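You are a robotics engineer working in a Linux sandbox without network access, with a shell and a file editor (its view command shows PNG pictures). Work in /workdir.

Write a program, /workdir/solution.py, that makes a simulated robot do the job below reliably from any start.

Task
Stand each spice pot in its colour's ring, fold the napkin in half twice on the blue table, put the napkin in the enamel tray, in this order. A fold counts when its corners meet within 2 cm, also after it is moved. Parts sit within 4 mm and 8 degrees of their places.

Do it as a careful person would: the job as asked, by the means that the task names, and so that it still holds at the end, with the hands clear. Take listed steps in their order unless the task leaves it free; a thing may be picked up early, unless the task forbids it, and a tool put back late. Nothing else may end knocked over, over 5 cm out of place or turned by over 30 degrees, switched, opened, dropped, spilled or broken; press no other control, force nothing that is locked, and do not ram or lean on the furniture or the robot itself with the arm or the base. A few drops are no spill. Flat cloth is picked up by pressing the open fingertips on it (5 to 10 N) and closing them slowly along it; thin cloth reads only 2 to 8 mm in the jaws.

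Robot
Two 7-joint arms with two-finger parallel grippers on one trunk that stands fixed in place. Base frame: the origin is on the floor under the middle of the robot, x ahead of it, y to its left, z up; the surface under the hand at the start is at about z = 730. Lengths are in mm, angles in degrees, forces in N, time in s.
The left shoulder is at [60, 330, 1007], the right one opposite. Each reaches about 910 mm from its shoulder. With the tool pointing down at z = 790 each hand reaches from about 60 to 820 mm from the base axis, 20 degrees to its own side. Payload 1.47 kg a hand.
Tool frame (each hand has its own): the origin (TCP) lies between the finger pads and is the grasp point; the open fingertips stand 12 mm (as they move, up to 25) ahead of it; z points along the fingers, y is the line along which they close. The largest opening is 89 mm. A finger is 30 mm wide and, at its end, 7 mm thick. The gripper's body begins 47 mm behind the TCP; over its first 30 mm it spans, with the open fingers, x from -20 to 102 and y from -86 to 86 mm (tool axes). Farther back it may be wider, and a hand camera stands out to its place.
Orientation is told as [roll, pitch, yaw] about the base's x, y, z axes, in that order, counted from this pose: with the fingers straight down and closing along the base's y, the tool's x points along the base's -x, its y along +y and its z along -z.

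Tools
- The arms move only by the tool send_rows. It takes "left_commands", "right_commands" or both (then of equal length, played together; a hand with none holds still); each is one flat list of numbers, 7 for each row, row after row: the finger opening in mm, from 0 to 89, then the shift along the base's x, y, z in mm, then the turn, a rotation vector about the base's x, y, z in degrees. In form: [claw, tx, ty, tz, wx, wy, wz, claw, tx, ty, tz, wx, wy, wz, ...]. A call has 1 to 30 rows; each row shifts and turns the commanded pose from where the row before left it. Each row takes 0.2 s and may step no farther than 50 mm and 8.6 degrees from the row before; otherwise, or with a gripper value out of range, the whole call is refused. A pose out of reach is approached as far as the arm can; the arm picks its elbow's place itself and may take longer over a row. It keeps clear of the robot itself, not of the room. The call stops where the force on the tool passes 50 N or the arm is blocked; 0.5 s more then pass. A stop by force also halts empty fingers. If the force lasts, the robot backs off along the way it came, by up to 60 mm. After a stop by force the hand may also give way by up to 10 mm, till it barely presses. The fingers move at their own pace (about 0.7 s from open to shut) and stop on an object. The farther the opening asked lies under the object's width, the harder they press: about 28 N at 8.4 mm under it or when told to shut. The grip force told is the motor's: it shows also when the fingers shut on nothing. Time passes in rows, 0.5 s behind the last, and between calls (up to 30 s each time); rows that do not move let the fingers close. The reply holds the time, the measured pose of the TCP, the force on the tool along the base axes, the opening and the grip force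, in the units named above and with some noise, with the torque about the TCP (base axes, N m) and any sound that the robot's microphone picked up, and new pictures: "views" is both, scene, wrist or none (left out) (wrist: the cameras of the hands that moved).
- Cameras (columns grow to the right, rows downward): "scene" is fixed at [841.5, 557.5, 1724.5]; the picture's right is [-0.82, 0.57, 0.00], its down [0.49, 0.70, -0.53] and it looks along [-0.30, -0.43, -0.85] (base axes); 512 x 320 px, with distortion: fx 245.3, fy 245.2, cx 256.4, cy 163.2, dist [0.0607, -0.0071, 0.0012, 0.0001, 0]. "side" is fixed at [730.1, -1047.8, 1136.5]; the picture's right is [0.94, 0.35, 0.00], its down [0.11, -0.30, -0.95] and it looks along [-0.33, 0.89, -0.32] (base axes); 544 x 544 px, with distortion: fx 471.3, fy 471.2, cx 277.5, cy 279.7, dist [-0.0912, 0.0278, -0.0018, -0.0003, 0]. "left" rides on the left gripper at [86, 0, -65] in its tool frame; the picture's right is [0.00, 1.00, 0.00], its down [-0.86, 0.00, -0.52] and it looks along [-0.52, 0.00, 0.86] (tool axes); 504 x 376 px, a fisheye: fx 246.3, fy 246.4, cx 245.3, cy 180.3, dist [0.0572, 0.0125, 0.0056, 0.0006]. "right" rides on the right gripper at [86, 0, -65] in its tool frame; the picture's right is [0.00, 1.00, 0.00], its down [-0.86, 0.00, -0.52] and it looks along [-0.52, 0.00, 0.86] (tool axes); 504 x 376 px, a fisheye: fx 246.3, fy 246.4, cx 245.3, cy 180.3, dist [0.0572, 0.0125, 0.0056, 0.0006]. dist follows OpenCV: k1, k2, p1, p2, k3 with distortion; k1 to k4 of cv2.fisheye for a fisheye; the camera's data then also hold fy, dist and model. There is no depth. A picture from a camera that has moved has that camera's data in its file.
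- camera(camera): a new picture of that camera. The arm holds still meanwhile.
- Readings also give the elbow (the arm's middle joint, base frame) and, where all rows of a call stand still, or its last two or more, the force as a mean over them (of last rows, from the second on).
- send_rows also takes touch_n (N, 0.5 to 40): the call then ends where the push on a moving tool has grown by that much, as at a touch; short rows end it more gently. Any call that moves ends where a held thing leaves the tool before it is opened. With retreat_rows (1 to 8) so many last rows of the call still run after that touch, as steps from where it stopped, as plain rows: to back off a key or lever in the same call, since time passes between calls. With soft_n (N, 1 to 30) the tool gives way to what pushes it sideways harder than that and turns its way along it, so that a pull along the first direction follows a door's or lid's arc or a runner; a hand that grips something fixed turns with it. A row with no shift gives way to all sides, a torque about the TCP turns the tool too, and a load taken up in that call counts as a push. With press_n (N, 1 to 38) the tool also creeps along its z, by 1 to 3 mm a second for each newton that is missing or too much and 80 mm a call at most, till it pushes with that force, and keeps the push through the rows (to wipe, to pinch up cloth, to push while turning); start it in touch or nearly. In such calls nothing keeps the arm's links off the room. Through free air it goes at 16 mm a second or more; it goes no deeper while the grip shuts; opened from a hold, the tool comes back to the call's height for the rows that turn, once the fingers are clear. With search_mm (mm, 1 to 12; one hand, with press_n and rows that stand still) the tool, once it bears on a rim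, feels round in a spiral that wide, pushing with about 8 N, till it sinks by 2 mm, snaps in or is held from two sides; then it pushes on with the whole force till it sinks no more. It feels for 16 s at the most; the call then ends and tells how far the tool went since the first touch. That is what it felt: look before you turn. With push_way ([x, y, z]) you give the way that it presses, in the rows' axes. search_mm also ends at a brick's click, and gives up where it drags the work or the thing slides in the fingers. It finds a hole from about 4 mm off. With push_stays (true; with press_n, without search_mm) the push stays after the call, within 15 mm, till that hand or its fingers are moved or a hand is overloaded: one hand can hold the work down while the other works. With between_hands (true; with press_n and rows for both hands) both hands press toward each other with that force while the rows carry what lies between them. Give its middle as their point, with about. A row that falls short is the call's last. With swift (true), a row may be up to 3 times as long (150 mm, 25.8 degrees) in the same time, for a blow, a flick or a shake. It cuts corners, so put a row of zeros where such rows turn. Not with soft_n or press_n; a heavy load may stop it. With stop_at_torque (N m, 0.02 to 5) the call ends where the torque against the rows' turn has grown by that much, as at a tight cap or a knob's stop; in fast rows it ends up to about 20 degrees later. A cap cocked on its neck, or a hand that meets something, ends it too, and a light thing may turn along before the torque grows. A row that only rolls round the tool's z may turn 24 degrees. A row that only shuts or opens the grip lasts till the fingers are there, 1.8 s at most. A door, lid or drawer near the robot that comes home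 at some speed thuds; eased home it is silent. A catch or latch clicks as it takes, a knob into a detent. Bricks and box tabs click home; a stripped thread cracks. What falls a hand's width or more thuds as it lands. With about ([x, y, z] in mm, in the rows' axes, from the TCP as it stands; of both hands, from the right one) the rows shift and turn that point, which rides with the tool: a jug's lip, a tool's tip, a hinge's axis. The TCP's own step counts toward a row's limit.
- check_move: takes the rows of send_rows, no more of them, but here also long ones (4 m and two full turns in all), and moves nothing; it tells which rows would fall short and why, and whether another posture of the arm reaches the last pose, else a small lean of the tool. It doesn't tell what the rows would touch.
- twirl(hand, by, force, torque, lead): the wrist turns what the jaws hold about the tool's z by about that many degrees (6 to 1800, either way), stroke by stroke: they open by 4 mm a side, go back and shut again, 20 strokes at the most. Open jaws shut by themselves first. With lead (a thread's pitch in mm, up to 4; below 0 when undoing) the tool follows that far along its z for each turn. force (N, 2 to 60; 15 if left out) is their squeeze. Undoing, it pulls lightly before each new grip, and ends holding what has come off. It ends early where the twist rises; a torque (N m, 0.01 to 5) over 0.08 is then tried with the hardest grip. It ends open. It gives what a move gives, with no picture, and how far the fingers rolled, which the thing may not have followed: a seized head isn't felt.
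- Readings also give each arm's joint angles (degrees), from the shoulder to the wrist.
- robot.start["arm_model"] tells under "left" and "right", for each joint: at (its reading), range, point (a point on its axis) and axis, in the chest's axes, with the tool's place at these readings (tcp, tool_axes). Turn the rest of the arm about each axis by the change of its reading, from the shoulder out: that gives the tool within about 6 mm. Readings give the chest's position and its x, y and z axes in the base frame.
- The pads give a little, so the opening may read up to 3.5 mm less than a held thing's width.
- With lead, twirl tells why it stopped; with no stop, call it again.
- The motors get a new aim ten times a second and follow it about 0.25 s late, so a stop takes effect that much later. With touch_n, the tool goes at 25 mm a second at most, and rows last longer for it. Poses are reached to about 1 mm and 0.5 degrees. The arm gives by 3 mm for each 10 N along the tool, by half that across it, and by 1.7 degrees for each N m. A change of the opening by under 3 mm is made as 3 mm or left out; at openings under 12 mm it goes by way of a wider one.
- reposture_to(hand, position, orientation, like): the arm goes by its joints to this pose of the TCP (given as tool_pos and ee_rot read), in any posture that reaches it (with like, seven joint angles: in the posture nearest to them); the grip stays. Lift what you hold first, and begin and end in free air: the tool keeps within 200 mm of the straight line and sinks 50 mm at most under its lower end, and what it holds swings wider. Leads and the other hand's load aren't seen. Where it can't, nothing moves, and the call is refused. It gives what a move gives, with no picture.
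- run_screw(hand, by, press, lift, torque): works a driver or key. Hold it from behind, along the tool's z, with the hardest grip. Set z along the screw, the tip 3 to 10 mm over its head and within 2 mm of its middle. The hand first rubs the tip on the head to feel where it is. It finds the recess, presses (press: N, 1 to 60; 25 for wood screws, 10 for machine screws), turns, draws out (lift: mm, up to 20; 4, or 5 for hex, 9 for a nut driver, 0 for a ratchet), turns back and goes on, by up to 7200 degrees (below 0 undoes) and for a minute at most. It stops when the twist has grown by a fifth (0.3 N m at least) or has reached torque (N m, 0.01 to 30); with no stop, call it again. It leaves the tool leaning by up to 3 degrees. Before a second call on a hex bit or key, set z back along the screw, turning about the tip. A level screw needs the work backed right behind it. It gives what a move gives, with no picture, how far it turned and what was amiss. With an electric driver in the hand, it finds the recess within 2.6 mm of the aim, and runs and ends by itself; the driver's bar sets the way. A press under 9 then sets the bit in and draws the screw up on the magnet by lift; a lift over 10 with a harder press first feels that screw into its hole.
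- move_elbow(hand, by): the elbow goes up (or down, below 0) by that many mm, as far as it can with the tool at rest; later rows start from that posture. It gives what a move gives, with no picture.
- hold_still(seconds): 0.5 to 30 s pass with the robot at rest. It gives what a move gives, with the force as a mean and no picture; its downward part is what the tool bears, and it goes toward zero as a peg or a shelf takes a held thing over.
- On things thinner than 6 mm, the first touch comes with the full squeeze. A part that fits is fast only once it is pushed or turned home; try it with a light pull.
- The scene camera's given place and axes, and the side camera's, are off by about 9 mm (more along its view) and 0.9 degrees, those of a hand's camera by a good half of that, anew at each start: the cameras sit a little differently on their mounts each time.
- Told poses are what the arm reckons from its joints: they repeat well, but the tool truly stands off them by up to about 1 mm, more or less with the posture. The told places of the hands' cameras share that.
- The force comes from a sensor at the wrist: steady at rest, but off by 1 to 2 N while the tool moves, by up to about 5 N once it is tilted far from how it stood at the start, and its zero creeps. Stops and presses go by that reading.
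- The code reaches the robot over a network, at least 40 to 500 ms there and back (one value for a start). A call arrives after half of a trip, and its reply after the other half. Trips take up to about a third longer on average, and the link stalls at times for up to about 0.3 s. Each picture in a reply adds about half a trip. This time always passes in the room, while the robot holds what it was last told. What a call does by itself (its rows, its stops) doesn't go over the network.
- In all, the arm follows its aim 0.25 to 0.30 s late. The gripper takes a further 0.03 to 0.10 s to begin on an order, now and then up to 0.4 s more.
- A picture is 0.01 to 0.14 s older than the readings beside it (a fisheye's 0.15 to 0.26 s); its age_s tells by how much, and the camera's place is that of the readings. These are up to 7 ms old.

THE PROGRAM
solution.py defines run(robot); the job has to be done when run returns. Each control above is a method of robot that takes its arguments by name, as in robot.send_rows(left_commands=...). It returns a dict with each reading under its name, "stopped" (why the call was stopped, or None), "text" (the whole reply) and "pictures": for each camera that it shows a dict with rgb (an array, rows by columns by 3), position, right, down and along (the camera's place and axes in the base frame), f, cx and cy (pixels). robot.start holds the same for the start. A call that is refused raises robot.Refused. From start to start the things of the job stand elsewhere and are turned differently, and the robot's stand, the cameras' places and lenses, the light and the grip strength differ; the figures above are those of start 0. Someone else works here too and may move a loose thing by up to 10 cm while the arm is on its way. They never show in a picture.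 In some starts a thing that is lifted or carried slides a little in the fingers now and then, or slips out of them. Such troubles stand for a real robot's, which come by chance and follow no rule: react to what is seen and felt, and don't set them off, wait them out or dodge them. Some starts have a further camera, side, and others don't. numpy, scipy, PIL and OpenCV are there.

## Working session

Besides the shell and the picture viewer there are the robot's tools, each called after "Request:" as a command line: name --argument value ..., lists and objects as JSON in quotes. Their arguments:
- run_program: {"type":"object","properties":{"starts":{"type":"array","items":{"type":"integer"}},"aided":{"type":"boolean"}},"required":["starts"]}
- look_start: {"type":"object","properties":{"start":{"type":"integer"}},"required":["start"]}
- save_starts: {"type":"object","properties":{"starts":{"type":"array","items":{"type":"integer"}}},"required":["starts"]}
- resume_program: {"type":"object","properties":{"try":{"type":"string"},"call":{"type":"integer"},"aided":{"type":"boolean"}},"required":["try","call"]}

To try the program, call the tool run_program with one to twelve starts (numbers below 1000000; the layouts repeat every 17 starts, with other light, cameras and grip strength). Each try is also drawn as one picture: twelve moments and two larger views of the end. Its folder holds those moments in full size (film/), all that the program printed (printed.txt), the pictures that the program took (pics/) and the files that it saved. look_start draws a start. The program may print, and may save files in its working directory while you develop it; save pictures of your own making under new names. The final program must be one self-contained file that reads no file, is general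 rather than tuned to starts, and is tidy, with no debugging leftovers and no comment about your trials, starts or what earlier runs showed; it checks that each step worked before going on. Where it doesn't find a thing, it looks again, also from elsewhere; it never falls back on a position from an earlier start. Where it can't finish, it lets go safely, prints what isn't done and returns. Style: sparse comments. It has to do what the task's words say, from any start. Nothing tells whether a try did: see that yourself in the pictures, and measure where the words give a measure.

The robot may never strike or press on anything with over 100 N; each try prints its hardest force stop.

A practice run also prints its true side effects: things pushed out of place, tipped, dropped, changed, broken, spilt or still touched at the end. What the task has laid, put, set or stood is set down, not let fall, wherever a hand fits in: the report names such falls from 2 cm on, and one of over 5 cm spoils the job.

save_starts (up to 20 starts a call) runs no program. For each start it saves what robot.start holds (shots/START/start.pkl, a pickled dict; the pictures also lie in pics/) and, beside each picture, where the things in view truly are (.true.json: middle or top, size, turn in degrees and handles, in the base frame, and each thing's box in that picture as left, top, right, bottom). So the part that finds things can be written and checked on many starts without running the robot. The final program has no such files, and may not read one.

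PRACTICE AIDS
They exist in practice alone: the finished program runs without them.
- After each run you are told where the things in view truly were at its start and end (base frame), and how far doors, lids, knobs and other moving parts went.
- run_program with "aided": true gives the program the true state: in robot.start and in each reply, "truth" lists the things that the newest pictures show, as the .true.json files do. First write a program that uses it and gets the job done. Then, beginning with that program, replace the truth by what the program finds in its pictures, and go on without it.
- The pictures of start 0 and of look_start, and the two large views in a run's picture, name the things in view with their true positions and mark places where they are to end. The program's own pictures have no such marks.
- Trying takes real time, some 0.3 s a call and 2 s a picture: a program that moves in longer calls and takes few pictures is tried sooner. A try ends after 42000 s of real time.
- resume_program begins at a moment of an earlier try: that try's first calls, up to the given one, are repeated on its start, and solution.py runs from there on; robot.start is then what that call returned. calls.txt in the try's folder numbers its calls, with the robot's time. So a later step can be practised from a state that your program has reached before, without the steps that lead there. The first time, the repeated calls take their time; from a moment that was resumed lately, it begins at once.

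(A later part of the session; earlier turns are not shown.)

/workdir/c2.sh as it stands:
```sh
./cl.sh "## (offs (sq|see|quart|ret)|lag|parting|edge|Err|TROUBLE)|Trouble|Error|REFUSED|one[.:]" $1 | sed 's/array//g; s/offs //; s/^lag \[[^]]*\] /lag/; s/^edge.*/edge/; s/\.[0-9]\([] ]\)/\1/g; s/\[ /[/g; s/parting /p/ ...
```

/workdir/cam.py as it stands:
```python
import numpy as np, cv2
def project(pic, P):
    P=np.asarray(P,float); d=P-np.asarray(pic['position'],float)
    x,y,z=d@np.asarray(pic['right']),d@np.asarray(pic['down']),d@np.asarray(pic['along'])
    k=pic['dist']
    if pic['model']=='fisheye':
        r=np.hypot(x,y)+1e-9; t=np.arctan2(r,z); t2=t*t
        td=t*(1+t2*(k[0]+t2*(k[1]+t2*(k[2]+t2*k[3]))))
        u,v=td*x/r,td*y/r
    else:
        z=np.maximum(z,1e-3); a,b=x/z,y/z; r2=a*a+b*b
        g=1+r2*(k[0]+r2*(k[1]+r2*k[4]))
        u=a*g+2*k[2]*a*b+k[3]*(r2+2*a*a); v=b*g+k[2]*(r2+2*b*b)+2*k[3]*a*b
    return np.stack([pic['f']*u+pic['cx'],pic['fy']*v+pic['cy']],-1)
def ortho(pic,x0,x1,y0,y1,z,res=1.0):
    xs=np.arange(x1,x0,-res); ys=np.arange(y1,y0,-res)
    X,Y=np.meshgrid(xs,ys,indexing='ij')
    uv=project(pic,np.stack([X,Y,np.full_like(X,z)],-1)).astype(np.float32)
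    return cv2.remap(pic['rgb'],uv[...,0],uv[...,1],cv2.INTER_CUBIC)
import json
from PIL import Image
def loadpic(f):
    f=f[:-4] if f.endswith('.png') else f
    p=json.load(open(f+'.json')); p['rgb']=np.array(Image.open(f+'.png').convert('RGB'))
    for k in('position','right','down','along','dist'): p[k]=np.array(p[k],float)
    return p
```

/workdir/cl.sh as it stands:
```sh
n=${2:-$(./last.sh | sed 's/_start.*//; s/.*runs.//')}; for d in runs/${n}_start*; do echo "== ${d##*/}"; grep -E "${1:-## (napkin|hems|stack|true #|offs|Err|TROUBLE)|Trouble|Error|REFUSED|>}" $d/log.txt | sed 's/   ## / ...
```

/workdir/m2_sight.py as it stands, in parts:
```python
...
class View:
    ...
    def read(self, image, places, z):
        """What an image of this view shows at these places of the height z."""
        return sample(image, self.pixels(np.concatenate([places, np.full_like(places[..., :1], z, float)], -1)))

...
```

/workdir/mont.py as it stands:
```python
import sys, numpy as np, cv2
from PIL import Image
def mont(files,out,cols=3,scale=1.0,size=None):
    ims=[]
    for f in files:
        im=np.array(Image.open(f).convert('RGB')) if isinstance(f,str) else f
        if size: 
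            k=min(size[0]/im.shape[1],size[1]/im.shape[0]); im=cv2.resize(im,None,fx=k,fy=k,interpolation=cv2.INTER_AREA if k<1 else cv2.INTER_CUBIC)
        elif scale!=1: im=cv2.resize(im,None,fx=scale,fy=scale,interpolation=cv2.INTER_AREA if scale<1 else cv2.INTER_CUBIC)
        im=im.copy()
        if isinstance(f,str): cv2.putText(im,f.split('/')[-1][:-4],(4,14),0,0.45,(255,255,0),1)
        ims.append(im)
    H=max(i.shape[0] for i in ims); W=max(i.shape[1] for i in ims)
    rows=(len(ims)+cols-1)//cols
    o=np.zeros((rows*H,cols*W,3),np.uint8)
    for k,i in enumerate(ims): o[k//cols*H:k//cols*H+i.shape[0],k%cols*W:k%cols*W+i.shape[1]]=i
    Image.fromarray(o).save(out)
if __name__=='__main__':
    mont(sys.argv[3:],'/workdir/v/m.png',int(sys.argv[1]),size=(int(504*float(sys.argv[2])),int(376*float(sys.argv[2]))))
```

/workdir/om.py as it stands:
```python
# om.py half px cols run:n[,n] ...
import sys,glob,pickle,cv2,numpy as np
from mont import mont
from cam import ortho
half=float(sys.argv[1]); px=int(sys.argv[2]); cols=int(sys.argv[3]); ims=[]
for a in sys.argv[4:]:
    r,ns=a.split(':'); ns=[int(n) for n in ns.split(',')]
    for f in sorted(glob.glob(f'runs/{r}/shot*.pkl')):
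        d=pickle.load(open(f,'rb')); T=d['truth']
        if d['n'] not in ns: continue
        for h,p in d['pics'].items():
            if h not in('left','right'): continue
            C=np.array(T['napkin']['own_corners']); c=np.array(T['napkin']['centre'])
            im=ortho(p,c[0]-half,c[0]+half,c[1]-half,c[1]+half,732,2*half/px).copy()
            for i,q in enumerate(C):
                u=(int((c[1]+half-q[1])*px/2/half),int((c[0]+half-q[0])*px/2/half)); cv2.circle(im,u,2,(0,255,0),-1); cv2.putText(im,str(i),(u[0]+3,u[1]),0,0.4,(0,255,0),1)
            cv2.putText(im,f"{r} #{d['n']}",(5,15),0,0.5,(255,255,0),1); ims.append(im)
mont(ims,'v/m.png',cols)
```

```bash
cd /workdir; ./c2.sh 128; echo; grep -h -B2 "NAP scooped" runs/128_*/log.txt | grep -v "camera\|^--" | sed 's/T\[[^]]*\]//g; s/\], \[4[0-9][0-9], -.*//' | cut -c1-140
```

```text
== 128_start720; edge; square_up #125 [[335,3,0],[336,5,0]] max 478; p[1 11. ] 0; p[-0 -0] 0; see_half #146 [[11,-13,-2],[3,-4,0]] max 343; lag[28 36] [18 -5] -5; p[11 1] 0; quartered #169 [[-8,-8,5],[-9,-11,1],[3,-6,1]] max 14; p[11. 1] 0; quartered #179 [[-4,-7,5],[-6,-10,1],[4,-2,1]] max 13; p[9 0] 0; quartered #189 [[1,-10,2],[-2,-13,1],[5,-2,0]] max 13; p[15 25. ] 0; quartered #199 [[4,-9,2],[3,-13,2],[6,0,1]] max 13; p[26 0] 31; quartered #229 [[165,-40,0],[156,-29,0],[131,-41,0]] max 170; Error Traceback (most recent call last):; spy.Trouble: the napkin's corners have drifted apart in the tray; 
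== 128_start721; edge; square_up #125 [[335,-2,0],[336,3,0]] max 478; p[0 10] 0; p[1 -0] 0; see_half #146 [[6,-11,-1],[2,-3,0]] max 344; lag[25 40] [15 -10. ] -9; p[15 0] 0; quartered #169 [[-12,-15,3],[-14,-15,0],[3,-4,1]] max 21; p[14 2] 0; quartered #178 [[-10,-16,2],[-14,-16,0],[4,-3,2]] max 22; p[13 2] 0; quartered #187 [[-11,-14,2],[-15,-15,0],[3,-4,1]] max 21; p[12 3] 0; quartered #196 [[-9,-13,2],[-14,-15,0],[3,-4,1]] max 21; p[4 13] 0; quartered #226 [[-16,15,2],[-17,20,1],[-8,0,2]] max 26; 
== 128_start722; 27 reposture_to REFUSED it found no way there; nothing moved; 29 reposture_to REFUSED it found no way there; nothing moved; edge; square_up #126 [[340,-5,0],[336,2,0]] max 482; p[1. 15] 0; p[1 1. ] 0; see_half #147 [[7,-19,-1],[5,-5,0]] max 346; lag[21 41] [11 1] 1; p[6 6] 0; quartered #170 [[2,-1,2],[-9,-1,2],[4,-6,1]] max 14; p[7 3. ] 0; quartered #180 [[2,-1,2],[-8,-4,2],[5,-3,0]] max 13; p[5 6] 0; quartered #194 [[2,0,1],[-6,-5,1],[4,-5,0]] max 10; p[19 24] 0; quartered #208 [[2,-1,1],[-4,-9,2],[7,-6,0]] max 12; p[30 23] 0; quartered #238 [[11,15,0],[-5,5,2],[5,-1,0]] max 19; Error Traceback (most recent call last):; spy.Trouble: the napkin's corners have drifted apart in the tray; 
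== 128_start723; edge; square_up #130 [[333,-7,0],[330,-3,0]] max 477; p[0 13] 0; p[2 1. ] 0; see_half #151 [[8,-15,0],[2,-5,0]] max 345; lag[15 35] [5 -14. ] -10; 169 reposture_to REFUSED it found no way there; nothing moved; p[7 1] 0; quartered #175 [[-3,-17,4],[-4,-11,2],[1,-8,1]] max 18; p[6 1. ] 0; quartered #184 [[-2,-13,3],[-4,-10,2],[1,-8,1]] max 13; p[5 1] 0; quartered #193 [[-2,-12,3],[-4,-10,2],[1,-7,1]] max 13; p[5 1] 0; quartered #202 [[-1,-12,2],[-4,-10,2],[1,-7,1]] max 12; p[6 7] 0; quartered #232 [[-11,8,4],[-13,11,2],[-9,2,2]] max 17; 
== 128_start724; edge; square_up #125 [[338,-2,0],[334,-2,0]] max 482; p[1 11] 0; p[1 0] 0; see_half #146 [[5,-14,1],[2,-10,0]] max 348; lag[14 53] [4 -10] 1; p[15 1] 0; quartered #169 [[-9,-22,5],[-10,-21,1],[2,-11,0]] max 24; p[12 2. ] 0; quartered #179 [[-4,-19,1],[-8,-21,0],[3,-9,0]] max 22; p[12 1] 0; quartered #189 [[1,-21,1],[-2,-22,0],[5,-9,0]] max 22; p[11 1] 0; quartered #199 [[9,-20,1],[6,-23,0],[10,-8,0]] max 24; p[4 19] 0; quartered #229 [[-25,13,1],[-26,14,0],[-12,-1,0]] max 30; Error Traceback (most recent call last):; spy.Trouble: the napkin's corners have drifted apart in the tray; 
== 128_start725; edge; square_up #103 [[331,-9,0],[327,-3,0]] max 475; p[1 16] 0; p[-0 2] 0; see_half #124 [[7,-18,0],[0,-6,1]] max 347; lag[25 42] [15 1] -1; p[9 2] 0; quartered #147 [[-8,-9,4],[-9,-9,3],[0,-7,1]] max 13; p[9 3. ] 0; quartered #156 [[-7,-7,6],[-9,-7,5],[2,-6,1]] max 12; p[8 2] 0; quartered #165 [[-6,-7,6],[-8,-7,5],[2,-6,1]] max 12; p[8 3] 0; quartered #174 [[-7,-7,6],[-9,-7,4],[2,-6,1]] max 12; p[7 12] 0; quartered #204 [[-7,13,4],[-11,20,4],[-10,0,1]] max 23; 
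== 128_start726; edge; square_up #111 [[335,-8,0],[331,-3,0]] max 479; p[1 12] 0; p[0 1] 0; see_half #132 [[4,-14,1],[5,-4,0]] max 345; lag[20 48. ] [10 -2] 1; p[3 5] 0; quartered #155 [[4,-2,2],[-2,-5,2],[5,-5,0]] max 7; p[4 3. ] 0; quartered #165 [[5,-4,1],[0,-8,1],[6,-7,0]] max 9; p[4 3] 0; quartered #175 [[6,-4,1],[2,-8,1],[8,-5,0]] max 9; p[15 27] 0; quartered #185 [[7,-1,1],[5,-6,1],[9,-2,0]] max 9; p[-13 21] 0; quartered #215 [[13,18,1],[-1,4,1],[6,5,0]] max 22; Error Traceback (most recent call last):; spy.Trouble: the napkin's corners have drifted apart in the tray; 
== 128_start727; edge; square_up #111 [[335,1,2],[335,3,0]] max 479; p[1 13] 0; p[0 1] 0; see_half #132 [[4,-18,3],[2,-6,0]] max 345; lag[21 43] [11 -19] -15; p[15 1] 0; quartered #155 [[-12,-31,2],[-10,-26,0],[3,-6,1]] max 33; p[13 1] 0; quartered #164 [[-12,-25,0],[-11,-22,0],[2,-6,0]] max 28; p[13 1] 0; quartered #173 [[-11,-25,0],[-10,-22,0],[3,-6,0]] max 27; p[13 0] 0; quartered #182 [[-11,-25,0],[-11,-21,0],[3,-6,0]] max 27; p[6 8] 0; quartered #212 [[-13,7,2],[-17,13,2],[-4,0,0]] max 21; 
== 128_start728; edge; square_up #139 [[334,9,0],[335,12,5]] max 478; p[0 13] 0; p[-0 -0] 0; see_half #160 [[4,-13,-3],[-1,-4,5]] max 344; lag[27 22] [17 -15] -28; p[12 5] 0; quartered #183 [[-11,-9,3],[-15,-18,1],[-2,-5,4]] max 23; p[11 5] 0; quartered #193 [[-6,-11,2],[-8,-19,1],[1,-4,4]] max 21; p[11 4] 0; quartered #207 [[0,-13,2],[0,-22,1],[4,-4,4]] max 22; p[18. 25] 0; quartered #221 [[5,-12,2],[6,-21,1],[5,-3,4]] max 22; p[24 28. ] 0; quartered #251 [[-2,5,3],[-7,-3,1],[0,9,3]] max 14; Error Traceback (most recent call last):; spy.Trouble: the napkin's corners have drifted apart in the tray; 
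== 128_start729; edge; square_up #117 [[335,-6,0],[336,1,14]] max 479; p[1. 13] 0; p[0 0] 0; see_half #138 [[5,-15,-1],[1,-5,14]] max 345; lag[7 44] [-2 -4] 4; p[0 10. ] 0; quartered #161 [[10,1,4],[1,2,4],[1,-9,8]] max 14; p[1 7] 0; quartered #170 [[11,1,8],[2,2,7],[0,-4,11]] max 14; p[1 8] 0; quartered #179 [[11,1,4],[2,1,4],[1,-8,8]] max 14; p[1 9] 0; quartered #188 [[11,2,5],[2,1,5],[1,-7,9]] max 14; p[16 1] 0; quartered #218 [[18,-11,4],[13,0,3],[1,4,12]] max 24; 
== 128_start730; edge; square_up #111 [[331,-3,0],[333,0,0]] max 477; p[0 11] 0; p[1. 0] 0; see_half #132 [[3,-12,1],[1,-4,1]] max 345; lag[22. 34] [12. -10] -10; p[12 1] 0; quartered #155 [[-7,-12,2],[-13,-12,2],[2,-4,1]] max 18; p[12 0] 0; quartered #165 [[-3,-10,2],[-9,-13,2],[3,-2,1]] max 16; p[11 0] 0; quartered #175 [[1,-13,2],[-4,-16,1],[3,-2,1]] max 17; p[15 25] 0; quartered #185 [[6,-11,2],[2,-16,1],[4,-1,1]] max 16; p[25 26] 0; quartered #215 [[158,-32,1],[141,-26,1],[149,-35,0]] max 161; Error Traceback (most recent call last):; spy.Trouble: the napkin's corners have drifted apart in the tray; 
== 128_start731; Trouble a pinch caught no cloth; edge; square_up #154 [[333,-8,0],[331,-8,0]] max 482; p[0 17] 0; p[2 -0] 0; see_half #175 [[5,-18,0],[1,-12,0]] max 352; lag[14 47] [4 24] 9; 193 reposture_to REFUSED it found no way there; nothing moved; p[2 21] 0; quartered #199 [[7,10,3],[4,15,2],[2,-12,0]] max 27; p[2 15] 0; quartered #208 [[8,11,13],[5,15,9],[1,1,1]] max 19; p[1 21] 0; quartered #217 [[11,8,5],[8,12,4],[-3,-12,0]] max 27; p[0 21] 0; quartered #226 [[9,7,2],[7,12,1],[-4,-13,0]] max 27; p[34 -8] 0; quartered #256 [[35,-4,2],[26,2,2],[-7,3,0]] max 43; Error Traceback (most recent call last):; spy.Trouble: the napkin's corners have drifted apart in the tray; 
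153 send  27s t271  |l [433 167 760] y-178 F[0 0 0] gap2.9 g8  |r [291 163 757] y2 F[1 0 0] gap4.0 g28 
   NAP scooped #154 [[444, 167, 736], [446, 167, 765
153 send  31s t323  |l [470 295 759] y-178 F[0 0 0] gap2.9 g8  |r [329 291 756] y1 F[0 1 2] gap4.4 g5 
   NAP scooped #154 [[470, 295, 751], [481, 295, 763], [489, 3, 731], [486, 5, 731]] 0.47 763.0 d [16, 293, 3, 291, 293, 291]
154 send  37s t274  |l [435 172 762] y-178 F[0 0 3] gap1.6 g27  |r [292 166 756] y2 F[0 0 2] gap5.6 g3 
   NAP scooped #155 [[451, 187, 735], [442, 172, 755
158 send  36s t293  |l [434 295 762] y-177 F[0 0 0] gap2.9 g22  |r [293 289 757] y3 F[1 1 3] gap2.9 g22 
   NAP scooped #159 [[444, 295, 737], [450, 295, 761], [451, 1, 732], [450, 7, 731]] 0.47 761.0 d [24, 295, 6, 288, 294, 289]
153 send  30s t272  |l [437 260 760] y-178 F[-1  0  0] gap2.8 g8  |r [297 256 756] y2 F[1 0 3] gap4.4 g5 
   NAP scooped #154 [[448, 260, 735], [441, 259, 756
131 send  38s t294  |l [468 170 760] y-179 F[-1  0  0] gap2.8 g6  |r [327 166 756] y2 F[2 1 2] gap6.4 g12 
   NAP scooped #132 [[480, 170, 735], [485, 169, 749
139 send  28s t258  |l [521 172 760] y-178 F[-1  0  1] gap2.3 g20  |r [380 165 756] y2 F[3 0 3] gap5.3 g3 
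   NAP scooped #140 [[530, 172, 743], [536, 172, 748], [536, -128, 731], [531, -124, 731]] 0.47 751.0 d [7, 300, 6, 296, 300, 296]
139 send  37s t259  |l [473 164 766] y-178 F[-3 -2  6] gap2.9 g28  |r [332 162 757] y2 F[3 0 1] gap1.9 g28 
   NAP scooped #140 [[483, 164, 742], [485, 164, 767
167 send  33s t331  |l [470 168 760] y-179 F[-2  0  1] gap2.9 g5  |r [329 166 757] y1 F[3 0 1] gap4.1 g6 
   NAP scooped #168 [[474, 169, 747], [483, 169, 764
145 send  28s t266  |l [521 169 760] y-179 F[-2  0  0] gap2.0 g28  |r [381 166 756] y2 F[2 0 2] gap2.0 g27 
   NAP scooped #146 [[535, 187, 737], [526, 169, 752], [536, -128, 745], [535, -124, 731]] 0.48 754.0 d [25, 297, 14, 311, 315, 293]
139 send  28s t250  |l [435 168 760] y-178 F[0 0 0] gap2.8 g4  |r [293 163 756] y2 F[1 1 2] gap12.0 g24 
   NAP scooped #140 [[446, 168, 736], [442, 167, 765
182 send  26s t375  |l [435 248 761] y-178 F[0 0 0] gap1.5 g27  |r [292 245 757] y2 F[0 0 3] gap2.0 g27 
   NAP scooped #183 [[439, 280, 731], [445, 248, 751
```

```bash
cd /workdir && cat > drift.py <<'E'
import glob,re,sys,numpy as np,json
np.set_printoptions(precision=0,suppress=True,linewidth=200)
D=[]
for r in sys.argv[1:]:
  for d in sorted(glob.glob(f'runs/{r}_start*')):
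    L=open(d+'/log.txt').read().split('\n'); last=None; sq=False
    for l in L:
        if 'press_n=4' in l: sq=True
        if 'offs see_half' in l: sq=False; last=None
        if 'offs quartered' in l:
            o=np.array(json.loads(l[l.index('[['):l.index(']]')+2]))[:,:2]; m=int(l.split('max')[1])
            if sq and last:
                t=np.stack([.19*o[:,0]-.98*o[:,1],.98*o[:,0]+.19*o[:,1]],1); sq=False
                print(d[5:],last[2],l.split()[3],last[1],'->',m,'table',last[0].ravel(),'drift',(t-last[0]).ravel().round().astype(int)); D.append((t-last[0]).ravel()); last=None
            else: last=(o,m,l.split()[3])
print(np.median(D,0),np.std(D,0))
E
python3 drift.py 112 113 114; python3 om.py 130 330 4 128_start725:174,204 128_start729:188,218 128_start731:226,256 128_start721:196,226
```

```text
112_start1003 #571 #599 18 -> 23 table [ 3 18 -9 15 -3  4] drift [-1  3  9  0  5 -5]
112_start1010 #322 #350 16 -> 19 table [14 -2 15 -3 -1 -2] drift [ 2  4 -7 -5 -2 -1]
112_start1012 #327 #355 37 -> 44 table [-10  32 -26  19  -4  10] drift [13  5 -2 14  2  7]
112_start1013 #548 #576 14 -> 13 table [ -4 -12   1  -8   4 -11] drift [ 3  1 -5 -2 -2 -2]
113_start34 #170 #198 16 -> 12 table [ -2 -14  -5 -15   2  -7] drift [ 5  9  2  3 -3  1]
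113_start35 #156 #184 132 -> 115 table [-16 -28 -60  96  -2   3] drift [ 4 19 -4 -2 -1  2]
113_start36 #196 #224 15 -> 11 table [-3  5 -3 -2  2 -2] drift [ 5  0 -1 -2 -1 -1]
113_start37 #196 #224 16 -> 13 table [ -6  -9  -2 -16  -1 -13] drift [ 0  5 -2  4 -3  3]
113_start38 #218 #246 20 -> 18 table [ 11   4   4 -12   2 -10] drift [ 1 -2 -3  3 -2  0]
113_start39 #156 #184 18 -> 14 table [  1  -2  -6 -12   4   3] drift [-4  4 -5  8 -3  1]
113_start40 #156 #184 9 -> 10 table [ 8  2  4 -2  3 -4] drift [-3  1 -5  0 -3 -1]
113_start41 #193 #221 20 -> 13 table [ 18  -8  11  -8   4 -11] drift [ -8   2 -11  -1  -6   0]
113_start42 #155 #183 13 -> 14 table [ -1  -7  -4 -12   2  -8] drift [-1  2 -2  0 -4  0]
113_start43 #283 #311 14 -> 14 table [  5  -3  -1 -10   2  -8] drift [ 2  5 -1  3 -2  2]
113_start44 #214 #242 17 -> 16 table [ 6  5 -7 -3 -3 -8] drift [-1  4  0  3 -1  4]
113_start45 #172 #200 11 -> 15 table [  8  -5  10  -3   2 -10] drift [-2  3 -7 -3 -6 -2]
114_start522 #415 #445 25 -> 19 table [ -4   2 -11  23  -4   4] drift [ 5 -3 10 -6  2  1]
114_start523 #356 #386 45 -> 36 table [ -6   8 -27  36  -3  14] drift [ 1 -6  4 -9  0  3]
114_start524 #749 #779 15 -> 12 table [  8   2   3  -3   0 -10] drift [-6 -8 -5 -2  0 -2]
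114_start613 #341 #371 16 -> 11 table [ 8  4 -3 -4  6 -9] drift [-5 -6 -2 -1 -5  0]
114_start613 #556 #586 33 -> 32 table [  3 -16  -8 -32  -2 -20] drift [-1  0  2  1 -2  3]
114_start627 #178 #208 8 -> 13 table [ 6 -4  3 -6  2 -8] drift [ 2  9 -2  3 -2  3]
114_start628 #154 #184 9 -> 14 table [ 7 -4  6 -5  1 -3] drift [ 3  8 -3 -1 -1 -2]
114_start628 #953 #983 24 -> 23 table [ 13 -11   1   6  13 -12] drift [ -4 -10   8 -14   3   5]
[ 0.  3. -2. -0. -2.  1.] [4. 6. 5. 5. 3. 3.]
```

View /workdir/v/m.png

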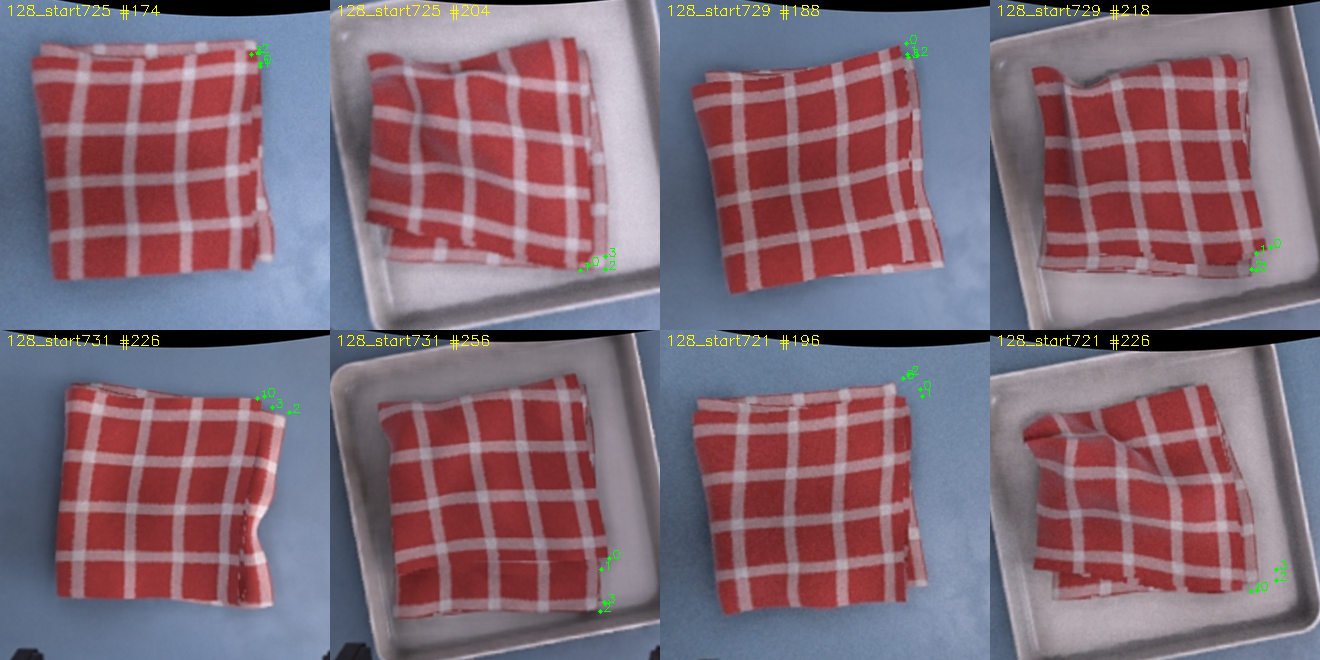

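```bash
cd /workdir && cat > q1.sh <<'E'
# q1.sh run k : k-th quartered view of each start
args=""; for d in runs/$1_start*; do n=$(grep "offs quartered" $d/log.txt | sed -n "$2p" | sed 's/.*#\([0-9]*\) \[\[.*/\1/'); [ -n "$n" ] && args="$args ${d##*/}:$n"; done; python3 om.py 125 330 4 $args
E
chmod +x q1.sh; ./q1.sh 128 1
```

```text
(no output)
```

View /workdir/v/m.png

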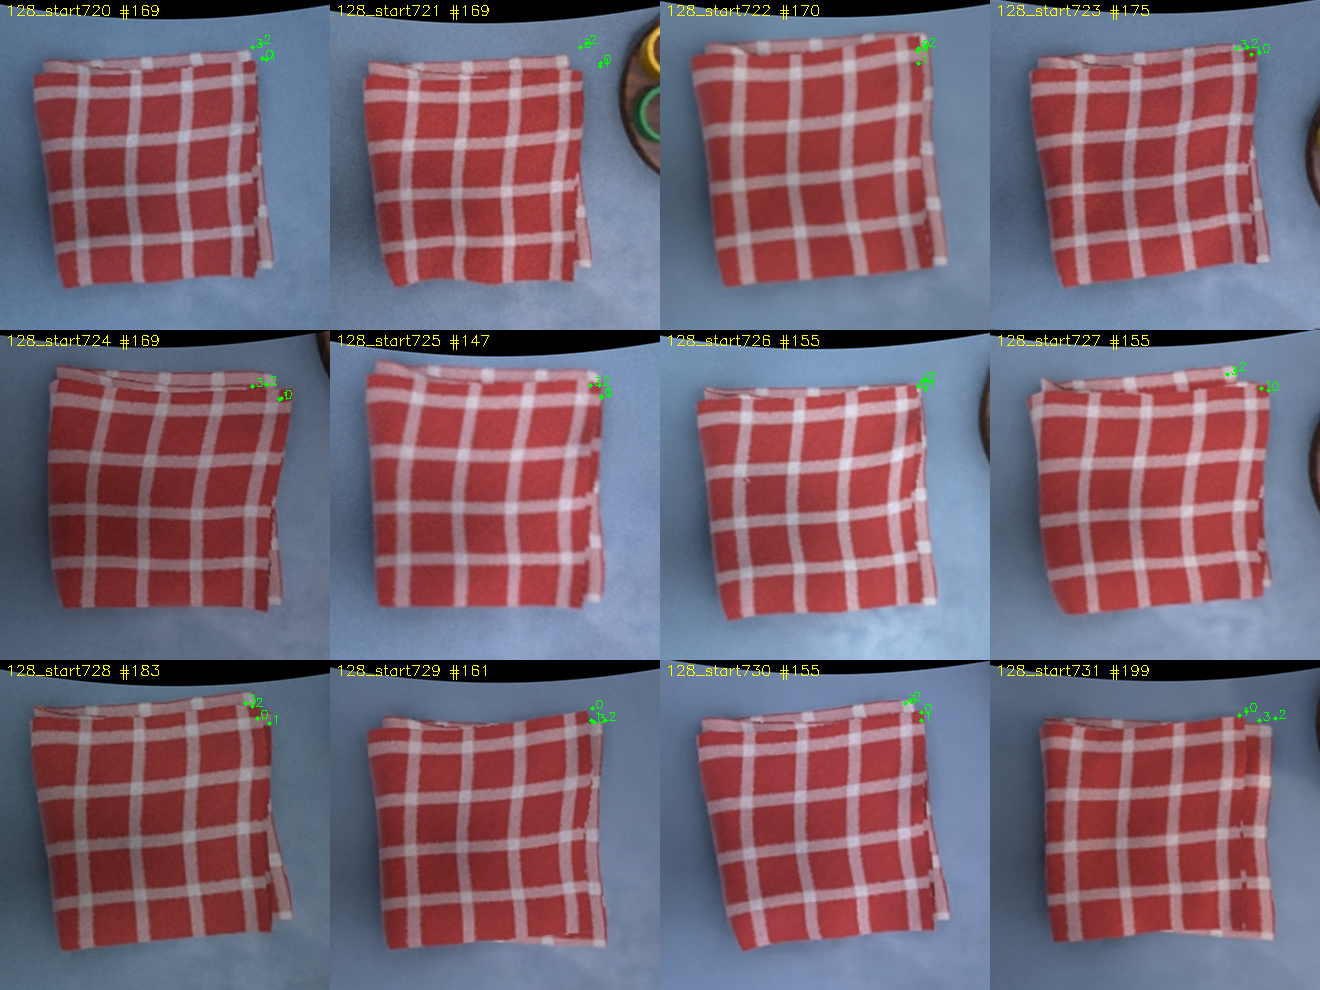

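```bash
cd /workdir && wc -l m[0-9]_*.py && cat m6_cloth.py
```

```text
  229 m1_motion.py
  147 m2_sight.py
  177 m3_pots.py
  331 m4_spices.py
  167 m5_linen.py
  208 m6_cloth.py
  323 m7_job.py
   25 m8_run.py
 1607 total
ELBOW, COURSE = 140, 56
DEEP, MARGIN, FLAP = 44, 12, 55
OUT = np.array([1.0, 0.0])
DESCENT = ((156, 92), (86, 92), (36, 58), (8, 36), (0, 28), (0, 19), (0, 11))
ASTRAY = "a hand could not get over the napkin"


class Cloth:
    """Two-handed work on the napkin. Pairs of points list the left hand's first."""

    def __init__(self, rig):
        self.rig = rig

    def holds(self, hands=HANDS):
        return all(0.5 < self.rig.gap(h) < 16 for h in hands)

    def span(self):
        return norm(self.fingertips("left") - self.fingertips("right"))

    def middle(self):
        return (self.fingertips("left") + self.fingertips("right")) / 2

    def fingertips(self, hand):
        return (self.rig.place(hand) + self.rig.axes(hand)[:, 2] * reach_of_tips(0))[:2]

    def hover(self, spots, angles, opening):
        """Both hands come to stand over their spots."""
        rig, z = self.rig, TABLE + 110
        rig.rise(HANDS)
        if any(norm(self.fingertips(h) - s) > 90 or abs(wrap(heading(rig.axes(h)[:, 0]) - a)) > 45
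               for h, s, a in zip(HANDS, spots, angles)):
            if abs(wrap(angles[0])) < 45:
                self.line_up(spots, angles, z + 30)
            else:
                if norm(rig.place("right")[:2] - spots[0]) < 260:
                    rig.rest("right")
                for hand, spot, angle in zip(HANDS, [spots[0], spots[1] - [0, 60]], angles):
                    need(rig.swing(hand, *rig.reaching(hand, spot, z + 30, angle)[:2]), ASTRAY)
        need(rig.move({h: [rig.reaching(h, s, z, a, opening)] for h, s, a in zip(HANDS, spots, angles)}), ASTRAY)

    def line_up(self, spots, angles, z):
        """One hand behind the other: the left elbow must stand outward to pass over the right wrist."""
        rig = self.rig
        rig.rest("right")
        need(rig.swing("left", *tips(spots[0], z, angles[0])[:2], elbow=ELBOW), ASTRAY)
        need(rig.swing("right", *tips([spots[1][0], min(spots[1][1] - 200, -100)], z, angles[1])[:2], wrist=-100), ASTRAY)

    def close(self, pose, opening, floor, force):
        """Presses the open fingertips down and shuts them slowly; pose(k, width) is hand k's pose."""
        rig = self.rig
        above = {h: [(pose(k, opening)[0] + UP * (floor + d), pose(k, opening)[1], opening) for d in (40, 3)]
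                 for k, h in enumerate(HANDS)}
        need(rig.move(above), "the fingers could not be set on the napkin")
        for push in sorted({min(force, 9), force}):
            rig.rows({h: [[opening, *STILL]] * 4 for h in HANDS}, press_n=push)
        widths = np.linspace(opening, 16, int(round((opening - 16) / 6)) + 1)
        rows = {h: [] for h in HANDS}
        for k, hand in enumerate(HANDS):
            rows[hand] += [row(pose(k, wide), pose(k, narrow)) for wide, narrow in zip(widths, widths[1:])]
            drift = (pose(k, 10)[0] - pose(k, 16)[0]) * [1, 1, 0]
            rows[hand] += [[0, *drift, 0, 0, 0]] * 2 + [[0, *STILL]] * 6
        rig.rows(rows, press_n=force)
        rig.rows({h: [[0, 0, 0, 1.8, 0, 0, 0]] * 4 + [[0, *STILL]] * 3 for h in HANDS})  # the fingers jam while they bear
        need(self.holds(), "a pinch caught no cloth")

    def pinch(self, spots, inward, opening=46, floor=TABLE + 1, lean=0, force=8):
        """Both fingers of each hand stand on the cloth and close along `inward`."""
        angles = [heading(across(n) * np.sign(across(n) @ (s - np.mean(spots, 0)))) for s, n in zip(spots, inward)]
        self.hover(spots, angles, opening)
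        self.close(lambda k, width: tips(spots[k], width / 2 * np.sin(np.radians(lean)), angles[k], width,
                                         lean, heading(inward[k])), opening, floor, force)

    def scoop(self, ends, inward):
        """One finger pins the doubled cloth inside its edge, the other brings both layers' edges in from outside."""
        along = unit(ends[0] - ends[1])
        pins = [end - SIDE[h] * MARGIN * along + DEEP * inward for h, end in zip(HANDS, ends)]
        angles, opening, step = [heading(along), heading(-along)], DEEP + 11, 0.5

        def pose(k, width):
            lean = np.degrees(np.arcsin(step / (max(width, 16) + 7)))
            return tips(pins[k] - inward * width / 2, step / 2, angles[k], width, lean, heading(inward))

        self.hover([p - inward * opening / 2 for p in pins], angles, opening)
        self.close(pose, opening, TABLE + 1, 9)

    def abreast(self, hand, span, middle, z, angle, opening=0):
        """A hand's pose, `angle` being the heading from the right hand to the left."""
        return self.rig.reaching(hand, middle + SIDE[hand] * span / 2 * way(angle), z, angle + 90 - 90 * SIDE[hand], opening)

    def travel(self, path, span, step):
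        return self.rig.move({h: [self.abreast(h, span, *stop) for stop in path] for h in HANDS}, step=step)

    def carry(self, path, span, step=25):
        moved = self.travel(path, span, step)
        need(self.holds(), "the napkin slipped from the fingers")
        need(moved, "the hands were stopped while carrying the napkin")

    def tauten(self):
        apart = at(unit(self.fingertips("left") - self.fingertips("right")), 0) * 3
        count = int(np.clip((NAPKIN - self.span()) / 6, 1, 30))
        self.rig.rows({h: [[0, *(SIDE[h] * apart), 0, 0, 0]] * count for h in HANDS}, touch_n=2)
        need(self.holds(), "the napkin slipped from the fingers")
        return self.span() - 3

    def lay(self, end, ahead, length):
        """Hangs the held edge out taut and draws the cloth down along `ahead`, until the hands are low over `end`."""
        start = end - ahead * (length + 15)
        self.carry([(start - 20 * ahead, TABLE + length + 26, 90)], self.span(), step=45)
        span = self.tauten()
        stops = [(-25, length + 4), (30, length - 24), (length - 25, 40), (length + 22, 30)]
        self.carry([(start + s * ahead, TABLE + z, 90) for s, z in stops], span, step=35)
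        return span

    def drop_edge(self, end, ahead, span):
        """Lets go of an edge that was laid down turned over."""
        rig = self.rig
        self.carry([(end + 15 * ahead, TABLE + 12, 90)], span)
        rig.grip(HANDS, 50)
        rig.move({h: [(rig.place(h) + at(20 * ahead, 60),)] for h in HANDS})

    def smooth_edge(self, end, forward, span):
        """Lets go of an edge by undoing its pinches on the table."""
        rig = self.rig
        self.carry([(end, TABLE + 2, 90)], span, step=10)
        rig.rows({h: [[0, *STILL]] * 3 for h in HANDS}, press_n=8)
        widths = [0, *range(12, 43, 6)]
        rig.rows({h: [[b, forward * (b - a) / 2, SIDE[h] * (b - a) / 6, reach_of_tips(b) - reach_of_tips(a), 0, 0, 0]
                      for a, b in zip(widths, widths[1:])] + [[widths[-1], *STILL]] for h in HANDS}, press_n=8)
        rig.rows({h: [[widths[-1], 0, 0, dz, 0, 0, 0] for dz in (10, 30, 30)] for h in HANDS})

    def stretch(self, ends, inward, shifts):
        """Presses the ends of an edge flat and draws them along the table by `shifts`."""
        rig, along = self.rig, unit(ends[0] - ends[1])
        spots = [end - SIDE[h] * 14 * along + 21 * inward for h, end in zip(HANDS, ends)]
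        angles = [heading(along), heading(-along)]
        self.hover(spots, angles, 24)
        need(rig.move({h: [tips(s, TABLE + z, a, 24) for z in (40, 6)] for h, s, a in zip(HANDS, spots, angles)}), ASTRAY)
        rig.rows({h: [[24, *STILL]] * 5 for h in HANDS}, press_n=7)
        rig.rows({h: [[24, *(shift / 6), 0, 0, 0, 0]] * 6 + [[24, *STILL]] * 8 for h, shift in zip(HANDS, shifts)}, press_n=9)
        rig.rows({h: [[24, 0, 0, dz, 0, 0, 0] for dz in (10, 40, 40)] for h in HANDS})

    def double(self, ends, crease, ahead):
        """Lifts the cloth by the ends of its middle line till its halves hang together, and lays it down so."""
        along, end = unit(ends[0] - ends[1]), crease - 36 * ahead
        self.pinch([ends[0] - 14 * along, ends[1] + 14 * along], [across(along)] * 2)
        self.carry([(self.middle(), TABLE + 175, heading(along))], self.span(), 35)
        self.drop_edge(end, ahead, self.lay(end, ahead, 149))

    def arc(self, landing, angle):
        """The way of a turned edge from its highest point down to `landing`."""
        return [(landing + s * way(angle + 90), TABLE + z, angle) for s, z in DESCENT]

    def raise_edge(self, ends):
        """Takes the left edge, which lies between `ends`, and begins to turn it over; gives the hands' span."""
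        angle = heading(ends[0] - ends[1])
        self.scoop(ends, way(angle - 90))
        start, span = self.middle(), self.span()
        self.carry([(start + s * way(angle - 90), TABLE + z, angle) for s, z in ((8, 21), (33, 55))], span)
        return span

    def sweep_edge(self, ahead, span):
        """Lets go of a turned edge, sweeps its flap over and strokes it out."""
        middle, angle = self.middle(), heading(self.fingertips("left") - self.fingertips("right"))
        sweep = [(6, 0, 12), (12, 0, 24), (20, 8, 24), (50, 8, 24), (55, 50, 24), (-26, 50, 24), (-26, -3, 24)]
        for stops in (sweep[:2], sweep[2:]):
            self.travel([(middle + ahead * s, TABLE + 9 + dz, angle, width) for s, dz, width in stops], span, 20)
        self.stroke_out(ahead)

    def stroke_out(self, ahead):
        """One finger pins the cloth while the other strokes the edge out."""
        rig, widths = self.rig, np.arange(24, 79, 6)
        rig.rows({h: [[24, *STILL]] * 4 for h in HANDS}, press_n=8)
        rig.rows({h: [[b, *(ahead * (b - a) / 2), reach_of_tips(b) - reach_of_tips(a), 0, 0, 0]
                      for a, b in zip(widths, widths[1:])] + [[widths[-1], *STILL]] * 10 for h in HANDS}, press_n=8)
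        rig.rows({h: [[widths[-1], 0, 0, dz, 0, 0, 0] for dz in (10, 30, 40)] for h in HANDS})

    def lay_alone(self, hand, middle):
        """One hand lays what it holds across the table."""
        rig = self.rig
        rig.move({hand: [rig.reaching(hand, middle + [0, SIDE[hand] * y], TABLE + z, SIDE[hand] * 90)
                         for y, z in ((-130, 340), (-60, 280), (130, 40), (150, 8))]}, step=35)

    def squeeze(self, corner, out, floor):
        """The left fingers stand on either side of a corner that points along `out`, and gather it; gives their place and heading."""
        rig, spot = self.rig, corner - 25 * way(out)
        angle = rig.bearing("left", spot) + 50 + wrap(out - rig.bearing("left", spot) - 50, 180)
        poses = [tips(spot, floor, angle, width) for width in np.linspace(84, 16, 12)]
        rig.rise(["left"])
        need(rig.swing("left", poses[0][0] + 120 * UP, poses[0][1]) and rig.go("left", poses[0][0] + 32 * UP, *poses[0][1:])
             and rig.go("left", poses[0][0] + 4 * UP, touch_n=5), ASTRAY)
        rig.rows({"left": [[84, *STILL]] * 5}, press_n=4)
        rig.rows({"left": [row(a, b) for a, b in zip(poses, poses[1:])] + [[0, *STILL]] * 8}, press_n=4)
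        rig.rows({"left": [[0, 0, 0, 1, 0, 0, 0]] * 4 + [[0, *STILL]] * 3})
        need(self.holds(["left"]), "a pinch caught no cloth")
        return spot, angle

    def drag_in(self, corner, out, tray):
        """Draws the folded napkin by its closed corner over a corner of the tray, its loose corners trailing."""
        rig, outside = self.rig, tray.inset(corner) < 0
        spot, angle = self.squeeze(corner, out, TABLE if outside else TRAY_FLOOR)
        course = COURSE - wrap(COURSE - tray.angle - 45, 90)
        twist, ahead = wrap(course - out), way(course)
        path = [tips(spot + 20 * way(course + twist / 4), TABLE + 15, angle + twist / 4),
                tips(spot + 60 * way(course + twist / 8), RIM + 12, angle + twist * 2 / 3)] * int(outside)
        path += [tips(tray.centre + s * ahead, RIM + z, angle + twist) for s, z in ((-150, 18), (0, 16), (70, -4), (95, -17))
                 if s > min((spot - tray.centre) @ ahead, 90)]
        need(rig.move({"left": path}, step=12) and self.holds(["left"]), "the napkin slipped from the fingers")
        rig.rows({"left": [[width, *STILL] for width in (15, 30, 45)] + [[45, 0, 0, 30, 0, 0, 0]] * 3})
```

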